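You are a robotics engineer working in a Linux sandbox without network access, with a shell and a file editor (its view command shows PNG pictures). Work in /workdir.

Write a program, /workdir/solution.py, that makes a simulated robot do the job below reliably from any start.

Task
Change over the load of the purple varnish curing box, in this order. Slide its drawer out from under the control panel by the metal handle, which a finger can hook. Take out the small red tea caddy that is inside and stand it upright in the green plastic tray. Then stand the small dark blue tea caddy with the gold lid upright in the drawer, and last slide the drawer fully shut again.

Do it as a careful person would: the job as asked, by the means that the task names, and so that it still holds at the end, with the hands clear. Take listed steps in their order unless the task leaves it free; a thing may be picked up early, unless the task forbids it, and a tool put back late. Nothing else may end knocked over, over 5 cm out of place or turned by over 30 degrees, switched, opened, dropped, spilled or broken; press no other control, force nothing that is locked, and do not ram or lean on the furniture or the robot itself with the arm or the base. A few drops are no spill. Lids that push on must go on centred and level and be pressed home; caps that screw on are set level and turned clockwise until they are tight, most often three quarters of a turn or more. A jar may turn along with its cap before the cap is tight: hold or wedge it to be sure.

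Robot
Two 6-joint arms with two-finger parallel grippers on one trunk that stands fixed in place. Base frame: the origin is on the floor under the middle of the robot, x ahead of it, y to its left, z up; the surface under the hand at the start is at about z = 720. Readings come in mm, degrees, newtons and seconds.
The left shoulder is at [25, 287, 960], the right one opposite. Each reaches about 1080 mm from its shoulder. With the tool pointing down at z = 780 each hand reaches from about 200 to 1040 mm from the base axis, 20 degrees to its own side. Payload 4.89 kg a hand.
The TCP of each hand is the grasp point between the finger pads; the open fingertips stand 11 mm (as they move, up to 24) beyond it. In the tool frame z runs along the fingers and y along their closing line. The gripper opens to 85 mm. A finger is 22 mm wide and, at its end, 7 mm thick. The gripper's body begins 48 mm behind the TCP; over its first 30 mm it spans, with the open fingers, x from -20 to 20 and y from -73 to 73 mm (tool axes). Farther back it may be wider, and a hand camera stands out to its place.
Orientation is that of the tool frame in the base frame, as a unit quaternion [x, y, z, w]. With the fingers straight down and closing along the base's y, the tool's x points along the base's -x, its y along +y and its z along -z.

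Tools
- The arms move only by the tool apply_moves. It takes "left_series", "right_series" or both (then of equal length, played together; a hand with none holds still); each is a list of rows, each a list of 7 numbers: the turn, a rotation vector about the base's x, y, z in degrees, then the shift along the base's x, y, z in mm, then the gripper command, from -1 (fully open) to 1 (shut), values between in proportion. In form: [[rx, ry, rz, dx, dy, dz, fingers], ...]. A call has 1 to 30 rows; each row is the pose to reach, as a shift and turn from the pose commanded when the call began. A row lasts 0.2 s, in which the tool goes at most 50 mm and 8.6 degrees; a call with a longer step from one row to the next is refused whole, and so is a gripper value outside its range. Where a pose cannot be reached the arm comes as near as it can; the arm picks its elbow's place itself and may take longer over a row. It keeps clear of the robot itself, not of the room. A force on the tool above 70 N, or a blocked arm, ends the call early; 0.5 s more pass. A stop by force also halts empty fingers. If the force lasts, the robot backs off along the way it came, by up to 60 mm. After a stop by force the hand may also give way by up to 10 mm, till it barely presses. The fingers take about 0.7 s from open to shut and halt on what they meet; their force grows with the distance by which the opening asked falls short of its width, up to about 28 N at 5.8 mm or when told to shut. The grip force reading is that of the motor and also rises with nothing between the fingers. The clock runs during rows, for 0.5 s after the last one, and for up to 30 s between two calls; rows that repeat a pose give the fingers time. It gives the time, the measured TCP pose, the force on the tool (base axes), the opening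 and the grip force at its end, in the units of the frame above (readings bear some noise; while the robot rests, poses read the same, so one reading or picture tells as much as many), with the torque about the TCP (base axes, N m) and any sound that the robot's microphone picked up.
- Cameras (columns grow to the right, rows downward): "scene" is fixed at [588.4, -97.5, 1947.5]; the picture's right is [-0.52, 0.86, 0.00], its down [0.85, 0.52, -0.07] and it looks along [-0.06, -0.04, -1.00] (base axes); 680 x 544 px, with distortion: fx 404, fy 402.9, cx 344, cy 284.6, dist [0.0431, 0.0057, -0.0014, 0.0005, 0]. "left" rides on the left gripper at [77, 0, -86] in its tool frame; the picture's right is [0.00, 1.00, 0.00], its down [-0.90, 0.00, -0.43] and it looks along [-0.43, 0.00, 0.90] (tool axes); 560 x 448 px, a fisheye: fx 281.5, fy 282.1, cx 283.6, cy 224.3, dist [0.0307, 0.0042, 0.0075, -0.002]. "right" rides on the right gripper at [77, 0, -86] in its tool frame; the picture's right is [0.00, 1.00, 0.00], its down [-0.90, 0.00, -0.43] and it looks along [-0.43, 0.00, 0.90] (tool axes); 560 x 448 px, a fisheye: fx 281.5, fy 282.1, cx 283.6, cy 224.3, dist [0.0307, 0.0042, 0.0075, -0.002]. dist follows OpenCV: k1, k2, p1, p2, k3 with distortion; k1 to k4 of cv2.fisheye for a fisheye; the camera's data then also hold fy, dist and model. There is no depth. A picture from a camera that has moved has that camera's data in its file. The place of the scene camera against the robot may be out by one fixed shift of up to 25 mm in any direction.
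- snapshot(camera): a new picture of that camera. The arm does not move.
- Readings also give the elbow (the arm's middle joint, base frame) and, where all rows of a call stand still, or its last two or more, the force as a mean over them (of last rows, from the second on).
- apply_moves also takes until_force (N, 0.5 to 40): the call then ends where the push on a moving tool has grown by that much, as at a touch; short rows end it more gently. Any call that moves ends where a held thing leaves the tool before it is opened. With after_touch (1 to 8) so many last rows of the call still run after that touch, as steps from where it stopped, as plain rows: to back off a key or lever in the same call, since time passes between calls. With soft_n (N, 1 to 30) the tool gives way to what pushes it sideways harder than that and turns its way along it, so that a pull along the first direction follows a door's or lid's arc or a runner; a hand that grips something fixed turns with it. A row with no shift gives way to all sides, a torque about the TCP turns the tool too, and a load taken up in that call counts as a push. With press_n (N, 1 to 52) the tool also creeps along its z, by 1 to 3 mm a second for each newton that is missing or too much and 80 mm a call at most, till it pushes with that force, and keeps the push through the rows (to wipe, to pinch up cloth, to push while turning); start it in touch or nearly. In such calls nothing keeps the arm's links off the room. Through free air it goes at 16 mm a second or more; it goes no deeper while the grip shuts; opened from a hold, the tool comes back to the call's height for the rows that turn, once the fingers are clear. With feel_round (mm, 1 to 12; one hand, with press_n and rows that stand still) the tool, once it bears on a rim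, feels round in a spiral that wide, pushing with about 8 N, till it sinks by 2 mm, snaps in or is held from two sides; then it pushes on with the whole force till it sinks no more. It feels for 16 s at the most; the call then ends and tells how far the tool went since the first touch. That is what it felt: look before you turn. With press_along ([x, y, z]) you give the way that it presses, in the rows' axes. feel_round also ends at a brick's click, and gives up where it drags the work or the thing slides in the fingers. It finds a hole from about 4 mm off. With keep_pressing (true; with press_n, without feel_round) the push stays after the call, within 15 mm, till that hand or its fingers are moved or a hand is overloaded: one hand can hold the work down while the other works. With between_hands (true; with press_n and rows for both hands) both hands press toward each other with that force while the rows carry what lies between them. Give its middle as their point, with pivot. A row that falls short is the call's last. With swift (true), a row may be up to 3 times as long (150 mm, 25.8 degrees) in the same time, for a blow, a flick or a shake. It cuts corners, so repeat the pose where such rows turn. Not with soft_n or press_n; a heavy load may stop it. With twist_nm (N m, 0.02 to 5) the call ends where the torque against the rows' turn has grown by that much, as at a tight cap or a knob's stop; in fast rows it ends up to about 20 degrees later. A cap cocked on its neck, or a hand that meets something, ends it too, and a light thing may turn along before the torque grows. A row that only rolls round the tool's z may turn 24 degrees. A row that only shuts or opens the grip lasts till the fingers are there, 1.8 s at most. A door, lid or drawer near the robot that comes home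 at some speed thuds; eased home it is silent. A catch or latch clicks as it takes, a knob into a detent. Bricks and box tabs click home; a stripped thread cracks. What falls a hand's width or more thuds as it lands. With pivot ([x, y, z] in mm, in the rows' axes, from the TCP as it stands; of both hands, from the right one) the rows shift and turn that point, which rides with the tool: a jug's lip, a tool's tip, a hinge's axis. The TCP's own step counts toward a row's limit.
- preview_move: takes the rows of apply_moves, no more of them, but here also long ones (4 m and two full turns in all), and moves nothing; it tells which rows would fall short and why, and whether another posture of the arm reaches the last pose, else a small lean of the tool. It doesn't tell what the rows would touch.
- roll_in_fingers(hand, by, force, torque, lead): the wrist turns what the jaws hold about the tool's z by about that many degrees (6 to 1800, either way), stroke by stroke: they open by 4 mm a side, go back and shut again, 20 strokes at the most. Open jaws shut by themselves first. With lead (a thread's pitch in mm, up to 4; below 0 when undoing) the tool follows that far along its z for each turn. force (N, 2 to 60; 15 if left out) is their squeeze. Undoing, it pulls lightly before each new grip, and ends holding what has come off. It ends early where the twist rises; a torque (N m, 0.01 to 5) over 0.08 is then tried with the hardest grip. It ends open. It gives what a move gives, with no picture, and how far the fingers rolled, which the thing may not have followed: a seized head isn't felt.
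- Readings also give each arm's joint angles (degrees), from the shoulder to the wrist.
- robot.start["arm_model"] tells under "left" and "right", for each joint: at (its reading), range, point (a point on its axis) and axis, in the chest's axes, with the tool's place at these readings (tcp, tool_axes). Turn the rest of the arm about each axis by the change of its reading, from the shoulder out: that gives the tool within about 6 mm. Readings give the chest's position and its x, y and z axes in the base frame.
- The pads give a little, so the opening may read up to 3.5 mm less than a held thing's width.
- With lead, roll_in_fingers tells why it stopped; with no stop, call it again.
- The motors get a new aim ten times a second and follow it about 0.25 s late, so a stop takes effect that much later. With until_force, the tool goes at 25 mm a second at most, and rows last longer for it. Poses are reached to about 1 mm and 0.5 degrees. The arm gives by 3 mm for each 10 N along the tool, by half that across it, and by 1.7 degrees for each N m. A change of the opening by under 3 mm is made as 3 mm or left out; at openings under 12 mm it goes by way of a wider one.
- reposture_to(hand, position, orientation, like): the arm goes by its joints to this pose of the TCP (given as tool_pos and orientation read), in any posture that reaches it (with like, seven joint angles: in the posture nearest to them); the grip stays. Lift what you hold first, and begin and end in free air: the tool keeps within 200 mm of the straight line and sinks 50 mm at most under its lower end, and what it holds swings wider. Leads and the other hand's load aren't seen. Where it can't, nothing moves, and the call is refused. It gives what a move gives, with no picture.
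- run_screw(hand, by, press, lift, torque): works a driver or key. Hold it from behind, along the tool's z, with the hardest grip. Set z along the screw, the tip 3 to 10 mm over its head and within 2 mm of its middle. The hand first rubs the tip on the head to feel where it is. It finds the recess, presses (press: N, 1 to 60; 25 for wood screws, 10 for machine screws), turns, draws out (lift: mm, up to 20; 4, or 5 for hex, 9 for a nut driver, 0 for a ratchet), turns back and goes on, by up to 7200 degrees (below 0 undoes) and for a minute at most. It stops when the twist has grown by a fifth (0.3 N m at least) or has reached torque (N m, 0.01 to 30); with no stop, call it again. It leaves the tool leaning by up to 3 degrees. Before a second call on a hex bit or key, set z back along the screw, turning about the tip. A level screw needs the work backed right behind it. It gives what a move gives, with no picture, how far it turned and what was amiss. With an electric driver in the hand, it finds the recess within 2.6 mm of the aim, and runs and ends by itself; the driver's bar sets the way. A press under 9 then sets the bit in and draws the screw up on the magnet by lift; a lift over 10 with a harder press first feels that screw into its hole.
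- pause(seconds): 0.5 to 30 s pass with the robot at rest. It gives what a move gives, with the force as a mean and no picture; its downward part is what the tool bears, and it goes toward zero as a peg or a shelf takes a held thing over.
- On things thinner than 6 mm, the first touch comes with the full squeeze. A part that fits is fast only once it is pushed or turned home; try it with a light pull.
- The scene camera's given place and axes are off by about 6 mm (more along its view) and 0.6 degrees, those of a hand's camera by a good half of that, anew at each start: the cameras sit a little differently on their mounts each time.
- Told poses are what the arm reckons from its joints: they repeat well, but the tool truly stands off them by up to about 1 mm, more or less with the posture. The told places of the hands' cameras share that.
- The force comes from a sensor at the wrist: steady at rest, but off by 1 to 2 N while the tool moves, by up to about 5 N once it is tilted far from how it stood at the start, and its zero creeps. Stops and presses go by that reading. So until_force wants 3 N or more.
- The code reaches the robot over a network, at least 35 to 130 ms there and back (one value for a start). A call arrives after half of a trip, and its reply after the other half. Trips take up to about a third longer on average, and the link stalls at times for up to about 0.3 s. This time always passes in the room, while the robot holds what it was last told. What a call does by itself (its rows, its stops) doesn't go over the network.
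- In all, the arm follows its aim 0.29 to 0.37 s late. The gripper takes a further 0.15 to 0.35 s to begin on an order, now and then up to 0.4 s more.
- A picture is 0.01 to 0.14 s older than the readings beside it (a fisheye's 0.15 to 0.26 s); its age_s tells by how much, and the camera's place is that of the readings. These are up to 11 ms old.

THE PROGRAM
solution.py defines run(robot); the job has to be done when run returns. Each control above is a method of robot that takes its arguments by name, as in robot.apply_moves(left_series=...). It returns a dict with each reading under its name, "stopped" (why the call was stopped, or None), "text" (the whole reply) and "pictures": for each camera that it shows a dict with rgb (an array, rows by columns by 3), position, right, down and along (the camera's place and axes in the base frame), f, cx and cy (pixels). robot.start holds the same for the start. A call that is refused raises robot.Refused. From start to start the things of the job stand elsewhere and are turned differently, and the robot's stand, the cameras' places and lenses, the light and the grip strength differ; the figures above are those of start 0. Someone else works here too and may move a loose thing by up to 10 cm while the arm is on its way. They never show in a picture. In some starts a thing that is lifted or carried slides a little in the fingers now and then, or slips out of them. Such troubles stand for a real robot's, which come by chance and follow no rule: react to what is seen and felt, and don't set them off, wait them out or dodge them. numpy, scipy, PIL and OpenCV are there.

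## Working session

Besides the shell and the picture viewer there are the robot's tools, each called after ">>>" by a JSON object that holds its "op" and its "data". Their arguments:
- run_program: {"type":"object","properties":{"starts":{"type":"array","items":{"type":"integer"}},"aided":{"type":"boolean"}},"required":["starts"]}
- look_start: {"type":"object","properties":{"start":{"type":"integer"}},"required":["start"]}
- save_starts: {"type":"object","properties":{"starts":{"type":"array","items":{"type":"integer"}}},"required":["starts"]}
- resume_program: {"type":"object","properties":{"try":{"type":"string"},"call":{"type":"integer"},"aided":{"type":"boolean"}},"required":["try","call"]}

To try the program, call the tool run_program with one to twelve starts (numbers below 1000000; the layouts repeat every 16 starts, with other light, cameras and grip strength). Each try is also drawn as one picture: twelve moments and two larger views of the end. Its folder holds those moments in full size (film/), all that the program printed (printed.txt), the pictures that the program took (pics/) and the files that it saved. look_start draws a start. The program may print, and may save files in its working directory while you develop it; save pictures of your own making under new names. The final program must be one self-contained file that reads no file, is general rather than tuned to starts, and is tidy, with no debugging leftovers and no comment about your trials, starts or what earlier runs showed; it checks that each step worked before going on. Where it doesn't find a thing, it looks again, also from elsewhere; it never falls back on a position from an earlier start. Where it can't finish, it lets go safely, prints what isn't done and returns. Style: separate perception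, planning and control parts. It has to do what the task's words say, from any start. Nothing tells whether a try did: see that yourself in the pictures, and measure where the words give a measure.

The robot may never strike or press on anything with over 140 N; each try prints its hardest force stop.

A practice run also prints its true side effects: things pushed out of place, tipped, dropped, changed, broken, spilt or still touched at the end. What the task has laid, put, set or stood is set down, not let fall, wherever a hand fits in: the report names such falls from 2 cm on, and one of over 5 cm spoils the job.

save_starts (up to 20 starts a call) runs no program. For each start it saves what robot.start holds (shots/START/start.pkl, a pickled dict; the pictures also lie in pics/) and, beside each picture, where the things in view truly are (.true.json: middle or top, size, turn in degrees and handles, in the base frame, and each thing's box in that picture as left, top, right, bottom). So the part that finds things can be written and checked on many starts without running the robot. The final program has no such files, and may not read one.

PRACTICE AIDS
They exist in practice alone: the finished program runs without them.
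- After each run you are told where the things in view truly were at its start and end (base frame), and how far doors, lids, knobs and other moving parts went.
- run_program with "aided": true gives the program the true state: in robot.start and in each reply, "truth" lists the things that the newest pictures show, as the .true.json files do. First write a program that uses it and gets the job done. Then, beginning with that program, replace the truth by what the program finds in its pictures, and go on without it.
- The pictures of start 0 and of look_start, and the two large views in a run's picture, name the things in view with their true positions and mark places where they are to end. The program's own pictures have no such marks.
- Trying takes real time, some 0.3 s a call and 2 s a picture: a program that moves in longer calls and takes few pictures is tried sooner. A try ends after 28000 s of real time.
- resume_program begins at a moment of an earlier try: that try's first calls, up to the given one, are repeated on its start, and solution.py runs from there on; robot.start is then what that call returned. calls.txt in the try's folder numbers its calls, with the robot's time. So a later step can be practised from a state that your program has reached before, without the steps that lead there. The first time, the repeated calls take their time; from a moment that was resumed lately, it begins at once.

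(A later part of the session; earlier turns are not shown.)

View /workdir/dev/v.png

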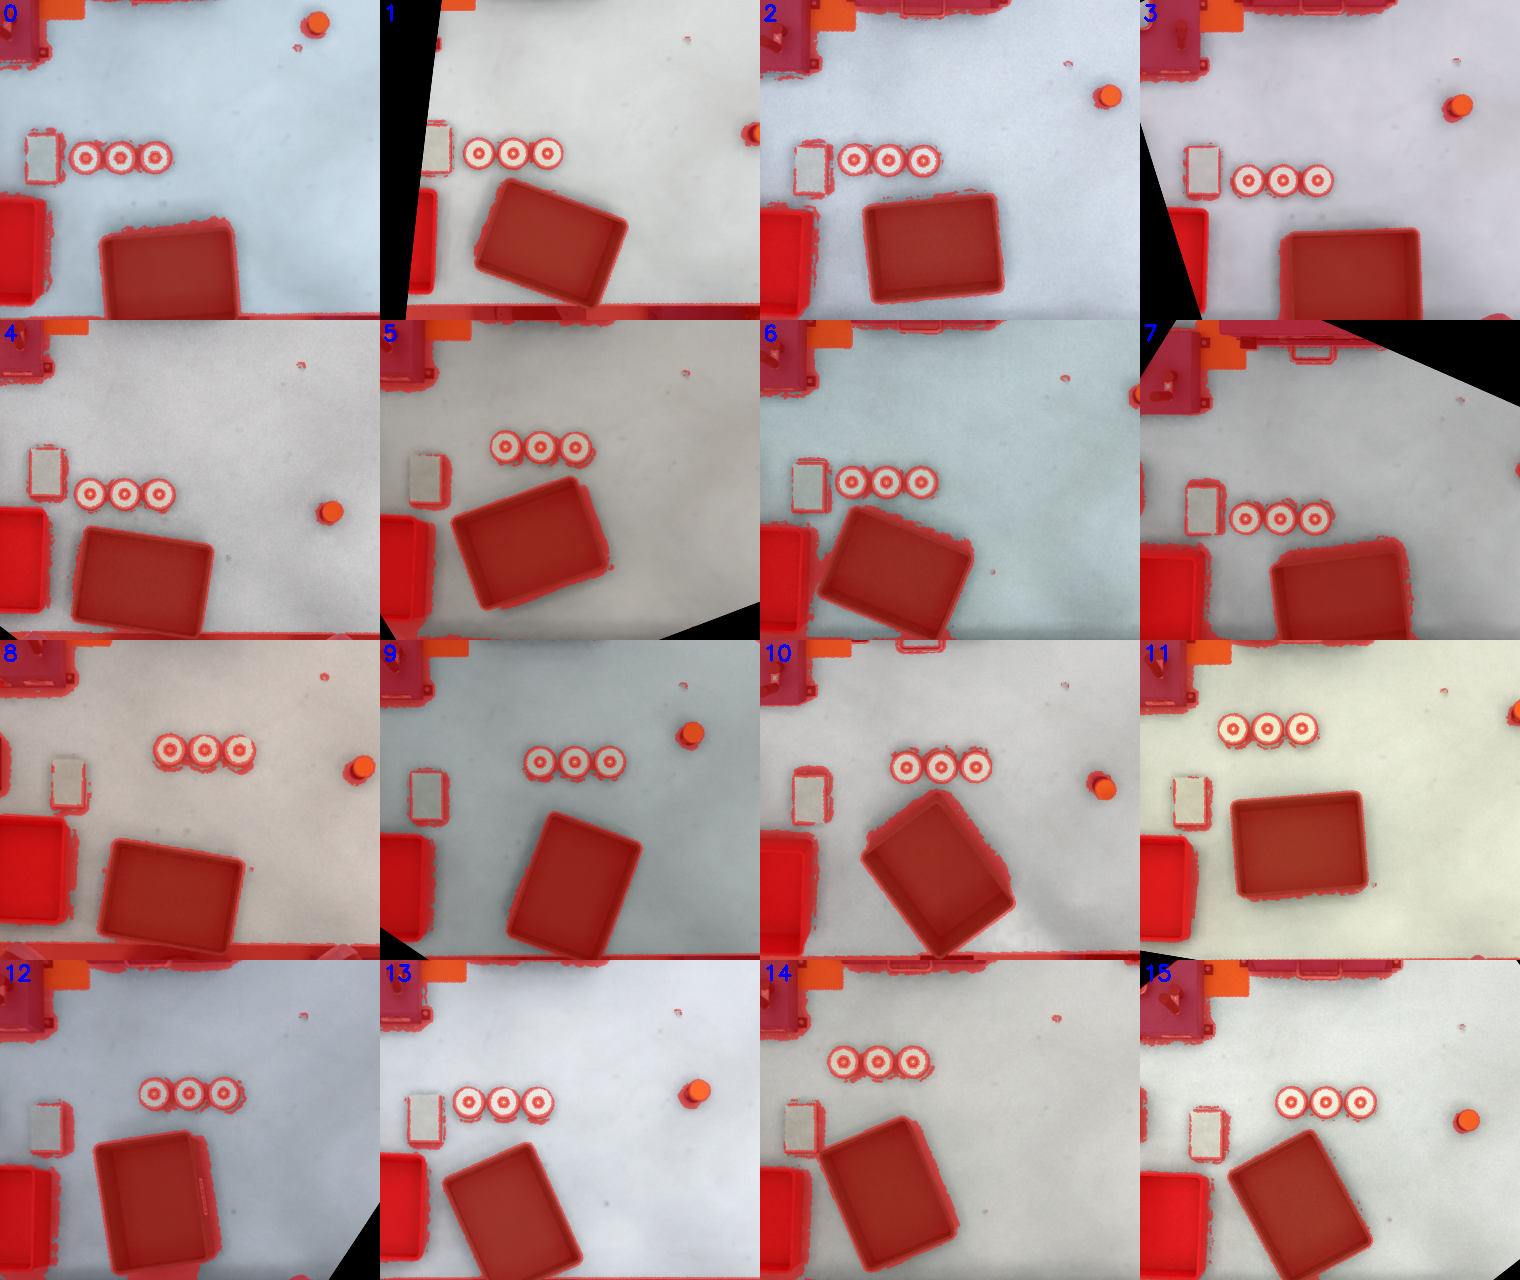

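```bash
cd /workdir && wc -l src/* && cat src/1_models.py src/2_*.py
```

```text
  315 src/1_models.py
  352 src/2_perception.py
  409 src/3_planning.py
  107 src/4_control.py
  360 src/5_job.py
 1543 total
"""Change over the load of the varnish curing box.

The parts, in order: models of the things and of the hand, perception (outlines of
the models fitted to colour masks), planning (a search for clear, reachable poses),
control (moves that stop on touch) and the job, which checks each step.

Units are mm, degrees and newtons, in the base frame unless said otherwise. A pose
is (x, y, z, yaw, lean, pitch): at zero angles the fingers point down and close
along y; pitch tips them forward about their closing line, lean tips that line, and
yaw turns the whole about the vertical.
"""
import itertools
from copy import copy
from dataclasses import dataclass, field, replace
from functools import lru_cache

import cv2
import numpy as np
from scipy.ndimage import map_coordinates
from scipy.optimize import minimize
from scipy.spatial.transform import Rotation

# ======================================================================================
# Models
# ======================================================================================

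TABLE_Z = 720.0
UP = np.array([0.0, 0.0, 1.0])

CADDY_RADIUS, CADDY_HEIGHT, LID_HEIGHT = 24.0, 36.0, 9.0

# The tray's frame: on the table under its middle, x along its long side.
TRAY_HALF, TRAY_HEIGHT, TRAY_FLOOR, TRAY_WALL = np.array([150.0, 110.0]), 70.0, 4.0, 8.0

# The box's frame: on the table under the middle of the shut drawer's handle bar, x
# into the box. Blocks are given by their lowest and their highest corner.
BAR_HEIGHT, BAR_RADIUS = 68.0, 5.7
BAR_BENDS = ((10, -50), (0, -42), (0, 42), (10, 50))
DRAWER_TRAVEL, DRAWER_FLOOR = 200.0, 32.0
BOX_FACE = 51.0
BOX_BODY = ((BOX_FACE, -162, 0), (351, 162, 225))
BOX_HOOD = ((BOX_FACE, -162, 108), BOX_BODY[1])
BOX_PLINTH = ((45, -170, 0), (357, 170, 12))
BOX_CONTROLS = (((37, -150, 160), (BOX_FACE, 150, 205)), ((30, 92, 147), (BOX_FACE, 148, 203)))
DRAWER_FRONT = ((36, -158, 17), (49, 158, 113))
DRAWER_INSIDE = ((54, -144, DRAWER_FLOOR), (292, 144, 99))
DRAWER_WALL = 6.0
HANDLE = ((-6, -54, 0), (36, 54, BAR_HEIGHT + 6))

# The robot's trunk, measured from the table's level: plate, mast and the arms' feet.
TRUNK = (((-160, -560, 0), (170, 560, 90)), ((-160, -50, 0), (-50, 50, 1200)),
         ((-40, 320, 0), (160, 520, 320)), ((-40, -520, 0), (160, -320, 320)))
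LINK_RADIUS = 56.0

# The hand, in its tool frame.
FULL_GAP, SHUT = 85.0, 0.0
FINGER_HALF_WIDTH = 11.0
TOOL_DOWN = np.diag([-1.0, 1.0, -1.0])
CAMERA_PLACE = np.array([77.0, 0.0, -86.0])


class Setback(Exception):
    """A step went wrong and may be tried again."""


class Unfinished(Exception):
    """The job cannot go on."""


def unit(vectors):
    return vectors / np.linalg.norm(vectors, axis=-1, keepdims=True)


def wrap(degrees):
    return (degrees + 180.0) % 360.0 - 180.0


def heading(degrees):
    return np.array([np.cos(np.radians(degrees)), np.sin(np.radians(degrees)), 0.0])


def bearing(vector):
    return float(np.degrees(np.arctan2(vector[1], vector[0])))


def apart(first, second):
    """The distance between two places, seen from above."""
    return float(np.hypot(first[0] - second[0], first[1] - second[1]))


def across(direction):
    """Two unit vectors at right angles to a direction and to each other."""
    first = unit(np.cross(direction, np.eye(3)[np.argmin(np.abs(direction))]))
    return first, np.cross(direction, first)


def orientation(poses):
    """The tool's axes, as columns, for one pose or an array of them."""
    angles = np.asarray(poses, float)[..., 3:] * (1, 1, -1)
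    turns = Rotation.from_euler("ZXY", angles.reshape(-1, 3), degrees=True).as_matrix()
    return (turns @ TOOL_DOWN).reshape(angles.shape[:-1] + (3, 3))


def pose_of(position, quaternion):
    turn = Rotation.from_matrix(Rotation.from_quat(quaternion).as_matrix() @ TOOL_DOWN)
    return np.r_[position, turn.as_euler("ZXY", degrees=True) * (1, 1, -1)]


def shifted(pose, shift):
    return pose + np.r_[shift, 0, 0, 0]


def backed(pose, distance):
    """A pose drawn back along its own fingers."""
    return shifted(pose, -distance * orientation(pose)[:, 2])


def corners(block):
    return np.array(list(itertools.product(*zip(*block))), float)


def cylinder(centre, axis, radius, levels, count=24):
    """Points on circles round an axis, at the given levels along it."""
    first, second = across(axis)
    angles = np.linspace(0, 2 * np.pi, count, endpoint=False)[:, None]
    ring = centre + radius * (np.cos(angles) * first + np.sin(angles) * second)
    return np.vstack([ring + level * axis for level in levels])


def walls(inside, thickness, from_within):
    """Blocks that stand for a compartment's walls. All beyond the walls counts as solid,
    so that no grip lands on a wall or straddles it."""
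    (x0, y0, _), (x1, y1, top) = inside
    t = 40.0 if from_within else thickness
    if not from_within:
        return [((x0 - t, y0 - t, 0), (x1 + t, y1 + t, top))]
    return [((x0 - t, y0 - t, 0), (x0, y1 + t, top)), ((x1, y0 - t, 0), (x1 + t, y1 + t, top)),
            ((x0, y0 - t, 0), (x1, y0, top)), ((x0, y1, 0), (x1, y1 + t, top))]


def fingertip_reach(gap):
    """How far the fingertips stand beyond the TCP."""
    return np.interp(gap, (0, 48, 62, 85), (24, 21.5, 18.5, 11))


def finger_parts(gap):
    """The fingers and their links at an opening, as tapered blocks of eight corners."""
    pad, tip = gap / 2, fingertip_reach(gap)
    knuckle_y = np.interp(gap, (0, 48, 85), (60, 66, 70))
    knuckle_z = np.interp(gap, (0, 48, 85), (-62, -76, -88))
    sections = [(FINGER_HALF_WIDTH, pad, pad + 7, tip), (FINGER_HALF_WIDTH, pad, pad + 14, tip - 9),
                (FINGER_HALF_WIDTH, pad, pad + 14, tip - 36), (15, pad, pad + 31, tip - 45),
                (20, 0, knuckle_y, knuckle_z + 5), (20, 0, knuckle_y, knuckle_z),
                (20, 0, 38, -102)]
    return [np.array([(x, side * y, z) for half, inner, outer, z in pair
                      for x in (-half, half) for y in (inner, outer)], float)
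            for side in (-1, 1) for pair in zip(sections, sections[1:])]


@lru_cache
def hand_points(gap):
    """Points on the hand's surface: fingers, body, camera, its stalk and the plug."""
    blocks = finger_parts(gap) + [
        corners(((65, -16, -116), (101, 16, -80))), corners(((38, -6, -126), (70, 6, -100))),
        corners(((-56, -19, -122), (-30, 19, -81)))]
    points = [cylinder(np.zeros(3), UP, 39, np.arange(-180, -99, 20), 16),
              cylinder(np.zeros(3), UP, 48, np.arange(-300, -199, 25), 16)]
    for block in blocks:
        grid = block.reshape(2, 2, 2, 3)
        for axis in range(3):
            ends = np.moveaxis(grid, axis, 0)
            count = 2 + int(np.linalg.norm(ends[1] - ends[0], axis=-1).max() // 14)
            grid = np.moveaxis(np.linspace(ends[0], ends[1], count), 0, axis)
        outer = np.ones(grid.shape[:3], bool)
        outer[1:-1, 1:-1, 1:-1] = False
        points.append(grid[outer])
    return np.unique(np.vstack(points).round(1), axis=0)


@dataclass(frozen=True)
class Frame:
    """A place and a turn about the vertical."""
    origin: np.ndarray
    yaw: float

    @property
    def axes(self):
        return np.array([heading(self.yaw), heading(self.yaw + 90), UP])

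    def to_base(self, points):
        return self.origin + np.asarray(points, float) @ self.axes

    def to_local(self, points):
        return (points - self.origin) @ self.axes.T

    def pulled(self, distance):
        return Frame(self.to_base((-distance, 0, 0)), self.yaw)


@dataclass(frozen=True)
class Bin:
    """The open part of a compartment: a block in a frame, its foot being the floor."""
    frame: Frame
    block: tuple

    @property
    def floor(self):
        return self.frame.origin[2] + self.block[0][2]

    @property
    def middle(self):
        return np.r_[self.frame.to_base(np.mean(self.block, axis=0))[:2], self.floor]

    def covers(self, point, margin=0.0):
        local = self.frame.to_local(point)[:2]
        low, high = np.array(self.block)[:, :2]
        return bool(np.all(local > low + margin) and np.all(local < high - margin))

    def spots(self, margin, count):
        """A grid of points on the floor that keep a margin from the walls."""
        low, high = np.array(self.block, float)
        xs, ys = np.linspace(low[:2] + margin, high[:2] - margin, count).T
        return self.frame.to_base([(x, y, low[2]) for x in xs for y in ys])


def moved(before, after):
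    """Whether a tray, which looks the same after half a turn, stands clearly elsewhere."""
    return apart(before.origin, after.origin) > 25 or abs(wrap(2 * (before.yaw - after.yaw))) > 20


TABLE = Frame(np.array([0.0, 0.0, TABLE_Z]), 0.0)
WORK_AREA = Bin(TABLE, ((170, -900, 0), (1250, 900, 0)))


@dataclass(frozen=True)
class Caddy:
    """A caddy as seen: its middle, the way from there to its lid, how well the outline
    fits (1 at best) and whether enough of its body showed to tell its colour."""
    centre: np.ndarray
    axis: np.ndarray
    fit: float = 0.0
    colour_seen: bool = False

    @property
    def upright(self):
        return self.axis[2] > 0.7

    @property
    def lying(self):
        return abs(self.axis[2]) < 0.7

    @property
    def half_height(self):
        """From its middle down to its lowest point."""
        cosine = min(1.0, abs(self.axis[2]))
        return CADDY_HEIGHT / 2 * cosine + CADDY_RADIUS * np.sqrt(1 - cosine ** 2)

    @property
    def foot(self):
        return self.centre - self.half_height * UP

    def points(self, start=0.0, end=CADDY_HEIGHT):
        levels = np.array([start, end]) - CADDY_HEIGHT / 2
        return cylinder(self.centre, self.axis, CADDY_RADIUS, levels)


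@dataclass
class Bench:
    """What is known of the things on the table."""
    box: Frame = None
    extension: float = 0.0
    tray: Frame = None
    caddies: dict = field(default_factory=dict)
    bare_spots: list = field(default_factory=list)

    @property
    def drawer(self):
        return self.box.pulled(self.extension)

    def bins(self):
        found = {}
        if self.tray is not None:
            half = TRAY_HALF - TRAY_WALL
            found["tray"] = Bin(self.tray, ((*-half, TRAY_FLOOR), (*half, TRAY_HEIGHT)))
        if self.box is not None and self.extension > 2 * CADDY_RADIUS:
            low, high = DRAWER_INSIDE
            found["drawer"] = Bin(self.drawer, (low, (BOX_FACE + self.extension, *high[1:])))
        return found

    def floor_under(self, point):
        return max([TABLE_Z] + [b.floor for b in self.bins().values() if b.covers(point)])

    def obstacles(self, without=None, at=None):
        """(frame, block) pairs for all that is in the way of work at a point, but for
        the "handle", the caddy of one colour or all "caddies"."""
        bins = self.bins()
        within = [name for name in bins if at is not None and bins[name].covers(at)]
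        found = [(TABLE, block) for block in TRUNK]
        if self.box is not None:
            body = BOX_HOOD if "drawer" in within else BOX_BODY
            found += [(self.box, block) for block in (body, BOX_PLINTH, *BOX_CONTROLS)]
            found += [(self.drawer, block) for block in
                      (DRAWER_FRONT, *walls(DRAWER_INSIDE, DRAWER_WALL, "drawer" in within))]
            if without != "handle":
                found.append((self.drawer, HANDLE))
        if self.tray is not None:
            found += [(self.tray, block) for block in
                      walls(bins["tray"].block, TRAY_WALL, "tray" in within)]
        for colour, caddy in self.caddies.items():
            if without not in (colour, "caddies"):
                reach = np.array([CADDY_RADIUS + 4, CADDY_RADIUS + 4, caddy.half_height])
                found.append((Frame(caddy.centre, 0.0), (-reach, reach)))
        return found


# ======================================================================================
# Perception
# ======================================================================================

# Hue from, hue to, least saturation; after the table has been made white.
COLOURS = {"purple": (238, 285, 0.15), "green": (120, 180, 0.22), "gold": (26, 62, 0.42),
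           "red": (335, 15, 0.42), "blue": (210, 240, 0.25), "print": (15, 75, 0.2)}
GOOD_FIT = 0.7


def disc(radius):
    return cv2.getStructuringElement(cv2.MORPH_ELLIPSE, (2 * int(radius) + 1,) * 2)


def morph(mask, operation, radius):
    return cv2.morphologyEx(mask.astype(np.uint8), operation, disc(radius)) > 0


def patches(mask, least_area):
    """The connected patches of a mask as (mask, middle pixel), the largest first."""
    _, labels, stats, middles = cv2.connectedComponentsWithStats(mask.astype(np.uint8))
    areas = stats[:, cv2.CC_STAT_AREA]
    return [(labels == i, middles[i]) for i in np.argsort(-areas) if i and areas[i] >= least_area]


def hull(mask):
    ring = cv2.convexHull(cv2.findNonZero(mask.astype(np.uint8)))
    return cv2.fillConvexPoly(np.zeros(mask.shape, np.uint8), ring, 1) > 0


def colour_masks(rgb):
    image = cv2.GaussianBlur(rgb.astype(np.float32), (0, 0), 0.8)
    high, low = image.max(axis=2), image.min(axis=2)
    pale = (high - low < 0.25 * high) & (high >= np.percentile(high, 55))
    white = np.median(image[pale], axis=0) if pale.any() else np.ones(3, np.float32)
    hue, saturation, value = cv2.split(cv2.cvtColor(image * (white.mean() / white),
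                                                    cv2.COLOR_RGB2HSV))
    coloured = saturation * value > 7
    masks = {name: coloured & (saturation > least) & ((hue - first) % 360 < (last - first) % 360)
             for name, (first, last, least) in COLOURS.items()}
    uneven = cv2.morphologyEx(value, cv2.MORPH_GRADIENT, disc(2)) > 0.15 * value
    masks["bare"] = (saturation < 0.12) & (value > 0.6 * white.mean()) & ~uneven
    masks["glare"] = (high > 248) & ~masks["gold"]
    return masks


class View:
    """A picture with its camera's geometry, its colour masks and its blind parts."""

    def __init__(self, picture, pose=None, gap=None, offset=(0, 0, 0)):
        self.position = np.array(picture["position"], float)
        self.axes = np.array([picture["right"], picture["down"], picture["along"]], float)
        self.focal = np.array([picture["f"], picture.get("fy", picture["f"])], float)
        self.middle = np.array([picture["cx"], picture["cy"]], float)
        self.lens = np.r_[picture.get("dist", []), np.zeros(5)][:5]
        self.fisheye = picture.get("model") == "fisheye"
        self.masks = colour_masks(picture["rgb"])
        self.blind = morph(picture["rgb"].max(axis=2) < 3, cv2.MORPH_OPEN, 3)
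        if pose is not None:
            self.position += orientation(pose) @ offset
            self.blind |= self._hand_mask(pose, gap)

    def _hand_mask(self, pose, gap):
        mask = np.zeros(self.blind.shape, bool)
        for part in finger_parts(gap):
            mask |= self.drawn(pose[:3] + part @ orientation(pose).T)
        return morph(mask, cv2.MORPH_DILATE, 6)

    def project(self, points):
        x, y, z = ((points - self.position) @ self.axes.T).T
        if self.fisheye:
            radius = np.hypot(x, y) + 1e-9
            angle = np.arctan2(radius, z)
            scale = angle * np.polyval(np.r_[self.lens[3::-1], 1], np.minimum(angle, 1.5) ** 2)
            flat = np.c_[x, y] * (scale / radius)[:, None]
        else:
            k1, k2, p1, p2, k3 = self.lens
            x, y = x / z, y / z
            r2 = np.minimum(x * x + y * y, 1.5)
            scale = 1 + r2 * (k1 + r2 * (k2 + r2 * k3))
            flat = np.c_[x * scale + 2 * p1 * x * y + p2 * (r2 + 2 * x * x),
                         y * scale + 2 * p2 * x * y + p1 * (r2 + 2 * y * y)]
        return flat * self.focal + self.middle

    def rays(self, pixels):
        flat = ((np.asarray(pixels, float) - self.middle) / self.focal).reshape(-1, 1, 2)
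        if self.fisheye:
            flat = cv2.fisheye.undistortPoints(flat, np.eye(3), self.lens[:4])
        else:
            flat = cv2.undistortPoints(flat, np.eye(3), self.lens)
        return unit(np.c_[flat[:, 0], np.ones(len(flat))] @ self.axes)

    def on_level(self, pixels, z):
        """Where the pixels' rays meet a level; far away for rays that do not."""
        rays = self.rays(pixels)
        return self.position + rays * ((z - self.position[2]) / np.minimum(rays[:, 2:], -0.02))

    def scale_at(self, point):
        """Pixels per mm."""
        return self.focal.mean() / np.linalg.norm(point - self.position)

    def outline(self, points):
        """The outline in the picture of the convex solid round some points."""
        rays = unit(points - self.position)
        middle = unit(rays.mean(axis=0))
        flat = rays @ np.array(across(middle)).T / np.maximum(rays @ middle, 1e-3)[:, None]
        ring = rays[cv2.convexHull(flat.astype(np.float32), returnPoints=False)[:, 0]]
        onward = np.roll(ring, -1, axis=0)
        longest = np.linalg.norm(onward - ring, axis=1).max() * self.focal.mean()
        dense = np.linspace(ring, onward, int(np.clip(longest / 2, 2, 80)), endpoint=False, axis=1)
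        return self.project(self.position + dense.reshape(-1, 3))

    def drawn(self, points):
        canvas = np.zeros(self.blind.shape, np.uint8)
        cv2.fillPoly(canvas, [self.outline(points).clip(-1e4, 1e4).round().astype(np.int32)], 1)
        return canvas > 0

    def area(self, points):
        return max(1.0, cv2.contourArea(self.outline(points).astype(np.float32)))

    def share_shown(self, points):
        """How much of a solid's outline lies in the picture and off its blind parts."""
        return min(1.0, (self.drawn(points) & ~self.blind).sum() / self.area(points))

    def toward(self, point, bench, spared):
        """This view, blind also in glare and where a wall stands before a point, but
        for some spared pixels."""
        hidden = self.masks["glare"].copy()
        for frame, block in bench.obstacles("caddies", point):
            (low, high), (there, here) = block, frame.to_local(np.array([point, self.position]))
            before = (there > high) & (here < high) | (there < low) & (here > low)
            if before.any() and block not in (HANDLE, *TRUNK):
                hidden |= self.drawn(frame.to_base(corners(block)))
        view = copy(self)
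        view.blind = self.blind | hidden & ~spared
        return view


class Evidence:
    """Weights for and against a thing in each pixel, to be summed inside its outline."""

    def __init__(self, view, weights):
        self.view = view
        self.sums = np.pad(np.where(view.blind, 0.0, weights), 1).cumsum(axis=1)

    def within(self, points):
        """The sum inside the outline, taken as an integral along it."""
        ring = self.view.outline(points)
        onward = np.roll(ring, -1, axis=0)
        sense = np.sign(np.sum(ring[:, 0] * onward[:, 1] - ring[:, 1] * onward[:, 0]))
        limit = np.array(self.sums.shape[::-1]) - 1.001
        at = np.clip((ring + onward) / 2 + (0.5, 1.0), 0, limit)
        (col, row), (right, down) = at.astype(int).T, (at % 1).T
        upper = self.sums[row, col] * (1 - right) + self.sums[row, col + 1] * right
        lower = self.sums[row + 1, col] * (1 - right) + self.sums[row + 1, col + 1] * right
        return sense * np.dot(upper * (1 - down) + lower * down, onward[:, 1] - ring[:, 1])


def climb(score, starts, steps):
    """The best (parameters, score) that local searches from some starts reach."""
    def search(start, scale, tolerance):
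        simplex = np.vstack([start, start + scale * np.diag(steps)])
        options = dict(initial_simplex=simplex, xatol=tolerance, fatol=np.inf, maxfev=300)
        return minimize(lambda p: -score(p), start, method="Nelder-Mead", options=options)

    rough = min((search(np.array(s, float), 1.0, 1.0) for s in starts), key=lambda r: r.fun)
    fine = search(rough.x, 0.3, 0.05)
    return fine.x, -fine.fun


def camera_offset(picture, pose, gap):
    """How far a hand camera sits from its given place, in the tool frame. It is found
    from the edges of the two dark finger pads, whose place is known."""
    view, axes = View(picture), orientation(pose)
    shade = cv2.GaussianBlur(np.log(picture["rgb"].max(axis=2) + 10.0), (0, 0), 1.0)
    y, z = gap / 2 + 1.2, fingertip_reach(gap)
    edges = [((-9, y, z), (9, y, z), -1), ((-11, y, z - 2), (-11, y, z - 32), -1),
             ((11, y + 1.3, z - 2), (11, y + 1.3, z - 34), 1)]
    pairs = np.concatenate([np.linspace(start, end, 12) + [[(0, 0.7 * k * lighter, 0)] for k in (1, -1)]
                            for start, end, lighter in edges], axis=1)
    pairs = np.concatenate([pairs, pairs * (1, -1, 1)], axis=1)

    def contrast(offsets):
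        points = pose[:3] + (pairs - np.reshape(offsets, (-1, 1, 1, 3))) @ axes.T
        pixels = view.project(points.reshape(-1, 3))
        values = map_coordinates(shade, pixels.T[::-1], order=1, mode="nearest")
        light, dark = np.moveaxis(values.reshape(points.shape[:3]), 1, 0)
        return np.tanh((light - dark) / 0.6).mean(axis=1)

    grid = np.array(list(itertools.product(range(-12, 13), range(-8, 9), range(-16, 17))), float)
    best, score = climb(lambda p: contrast(p)[0], [grid[np.argmax(contrast(grid))]], (1, 1, 1))
    return best if score > 0.4 else np.zeros(3)


def fit_frame(evidence, solid, starts):
    """The frame on the table in which a solid's outline best covers the evidence."""
    def frame(p):
        return Frame(np.array([p[0], p[1], TABLE_Z]), p[2])

    best, score = climb(lambda p: evidence.within(frame(p).to_base(solid)), starts, (30, 30, 8))
    return frame(best), score


def find_box(view, extension=0.0):
    """The box's frame from its purple outline, or None."""
    purple = morph(view.masks["purple"], cv2.MORPH_OPEN, 1)
    found = patches(morph(purple, cv2.MORPH_CLOSE, 8), 1500)
    if not found:
        return None
    patch, pixel = found[0]
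    filled = patch.astype(np.uint8)
    cv2.drawContours(filled, cv2.findContours(filled, cv2.RETR_EXTERNAL,
                                              cv2.CHAIN_APPROX_SIMPLE)[0], -1, 1, -1)
    solid = np.vstack([corners(BOX_BODY), corners(BOX_PLINTH),
                       corners(DRAWER_FRONT) - (extension, 0, 0)])
    middle = view.on_level(pixel, TABLE_Z + BOX_BODY[1][2] / 2)[0]
    yaws = bearing(middle) + np.array([-25, 0, 25])
    starts = [(*(middle - depth * heading(yaw))[:2], yaw) for yaw in yaws for depth in (80, 200)]
    box, score = fit_frame(Evidence(view, np.where(filled, 1.0, -0.7)), solid, starts)
    facing = abs(wrap(box.yaw - bearing(box.origin))) < 45
    return box if facing and score > 0.7 * (filled & ~view.blind).sum() else None


def find_bar(view, drawer):
    """The frame of the drawer from its handle bar, a pale rod before purple, or None."""
    purple = morph(view.masks["purple"], cv2.MORPH_OPEN, 1)
    z = drawer.origin[2] + BAR_HEIGHT
    width = 2 * BAR_RADIUS * view.scale_at(np.r_[drawer.origin[:2], z])
    holes = morph(purple, cv2.MORPH_CLOSE, 2 * width) & ~purple & ~view.masks["gold"]
    rods = morph(holes & ~view.blind, cv2.MORPH_OPEN, width / 4)
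    starts = []
    for _, pixel in patches(rods, 2 * width ** 2):
        middle = view.on_level(pixel, z)[0]
        if np.linalg.norm((middle - drawer.origin)[:2]) < 70:
            starts.append(middle[:2])
    if not starts:
        return None

    bends = np.array([(*bend, BAR_HEIGHT) for bend in BAR_BENDS])
    pieces = [cylinder(a, unit(b - a), BAR_RADIUS, (0, np.linalg.norm(b - a)), 12)
              for a, b in zip(bends, bends[1:])]
    evidence = Evidence(view, np.where(holes, 1.0, -1.0))

    def frame(p):
        return Frame(np.r_[p, drawer.origin[2]], drawer.yaw)

    best, score = climb(lambda p: sum(evidence.within(frame(p).to_base(piece)) for piece in pieces),
                        starts, (4, 6))
    area = sum(view.drawn(frame(best).to_base(piece)).sum() for piece in pieces)
    return frame(best) if score > GOOD_FIT * area else None


def find_tray(view, near=None):
    """The tray's frame from its green outline, and how much of it is seen; or None."""
    green = morph(morph(view.masks["green"], cv2.MORPH_OPEN, 1), cv2.MORPH_CLOSE, 3)
    rows, cols = np.nonzero(green)
    if len(rows) < 800:
        return None
    points = view.on_level(np.c_[cols, rows], TABLE_Z + TRAY_HEIGHT / 2)
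    focus, reach = (np.array([500.0, 0.0]), 600) if near is None else (near.origin[:2], 330)
    close = np.linalg.norm(points[:, :2] - focus, axis=1) < reach
    green[rows[~close], cols[~close]] = False
    if close.sum() < 800:
        return None
    middle = np.median(points[close, :2], axis=0)
    solid = np.vstack([corners(((*-TRAY_HALF, TRAY_HEIGHT - 4), (*TRAY_HALF, TRAY_HEIGHT))),
                       corners(((*(8 - TRAY_HALF), 0), (*(TRAY_HALF - 8), 0)))])
    evidence = Evidence(view, np.where(green, 1.0, -0.3))
    tray, score = fit_frame(evidence, solid, [(*middle, yaw) for yaw in range(0, 180, 30)])
    if near is not None:
        as_before, its_score = fit_frame(evidence, solid, [(*near.origin[:2], near.yaw)])
        tray = as_before if its_score > 0.97 * score else tray
    drawn = view.drawn(tray.to_base(solid)) & ~view.blind
    if (drawn & green).sum() < 0.85 * (green & ~view.blind).sum():
        return None
    return tray, (drawn & green).sum() / drawn.sum() * view.share_shown(tray.to_base(solid))


def fit_caddy(view, patch, colour, centre, floor):
    """The way of standing or lying that best explains a patch of lid and body."""
    lid = patch & morph(view.masks["gold"], cv2.MORPH_OPEN, 2.2 * view.scale_at(centre))
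    as_lid = Evidence(view, np.where(lid, 1.0, -1.0))
    as_body = Evidence(view, np.where(lid, -1.0, np.where(patch, 1.0, -0.5)))

    def front(caddy):
        """Whether the lid faces the camera, and the part that does."""
        lid_first = np.dot(view.position - caddy.centre, caddy.axis) > 0
        seam = CADDY_HEIGHT - LID_HEIGHT
        return lid_first, caddy.points(start=seam) if lid_first else caddy.points(end=seam)

    def score(caddy):
        lid_first, part = front(caddy)
        near, far = (as_lid, as_body) if lid_first else (as_body, as_lid)
        return far.within(caddy.points()) + near.within(part) - far.within(part)

    def on_end(sense):
        return lambda p: Caddy(np.r_[p, floor + CADDY_HEIGHT / 2], sense * UP)

    def on_side(p):
        return Caddy(np.r_[p[:2], floor + CADDY_RADIUS], heading(p[2]))

    turned = max(((*centre[:2], yaw) for yaw in range(0, 360, 30)), key=lambda p: score(on_side(p)))
    fits = []
    for model, start in ((on_end(1), centre[:2]), (on_end(-1), centre[:2]), (on_side, turned)):
        best, value = climb(lambda p: score(model(p)), [start], (5, 5, 12)[:len(start)])
        fits.append((value, model(best)))
    caddy = max(fits, key=lambda fit: fit[0])[1]
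    lid_first, part = front(caddy)
    shown = view.drawn(caddy.points()) & ~view.blind
    body = shown & (view.drawn(part) != lid_first)
    both = shown & patch
    fit = (both.sum() + (both & (body != lid)).sum()) / (2 * (shown | patch).sum())
    fit *= 1.0 if lid.any() else 0.88
    return replace(caddy, fit=fit * min(1.0, 0.2 + view.share_shown(caddy.points())),
                   colour_seen=(body & view.masks[colour]).sum() > max(0.1 * body.sum(), 15))


def find_caddies(view, colour, bench):
    """All that looks like the caddy of this colour, the best fit first."""
    other = view.masks["blue" if colour == "red" else "red"]
    core = morph(view.masks["gold"] | view.masks[colour], cv2.MORPH_OPEN, 1)
    joined = morph(core | (view.masks["print"] & morph(core, cv2.MORPH_DILATE, 2)),
                   cv2.MORPH_CLOSE, 3)
    found = []
    for patch, pixel in patches(joined & ~view.blind, 40):
        floor = bench.floor_under(view.on_level(pixel, TABLE_Z + DRAWER_FLOOR + CADDY_RADIUS)[0])
        centre = view.on_level(pixel, floor + CADDY_RADIUS)[0]
        size = patch.sum() / (np.pi * (CADDY_RADIUS * view.scale_at(centre)) ** 2)
        if not (0.4 < size < 2.2 and WORK_AREA.covers(centre)):
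            continue
        clear = view.toward(centre, bench, spared=patch)
        caddy = fit_caddy(clear, hull(patch) & ~clear.blind, colour, centre, floor)
        drawn = view.drawn(caddy.points())
        rival = (drawn & other).sum() > max((drawn & view.masks[colour]).sum(), 0.03 * drawn.sum())
        if caddy.fit > 0.5 and not rival:
            found.append(caddy)
    return sorted(found, key=lambda caddy: -caddy.fit)


def shows_gone(view, caddy, colour, bench):
    """Whether a view shows something else in much of the place where a caddy was."""
    own = view.masks["gold"] | view.masks[colour] | view.masks["print"]
    other = ~own & ~view.toward(caddy.centre, bench, spared=own).blind
    return (view.drawn(caddy.points()) & other).sum() > 0.4 * view.area(caddy.points())


def find_bare_spots(view):
    """Points on the table round which it is white and even."""
    bare = view.masks["bare"]
    return [spot for spot in WORK_AREA.spots(200, 13)
            if (inside := bare[view.drawn(cylinder(spot, UP, 120, [0]))]).size
            and inside.mean() > 0.99]
```

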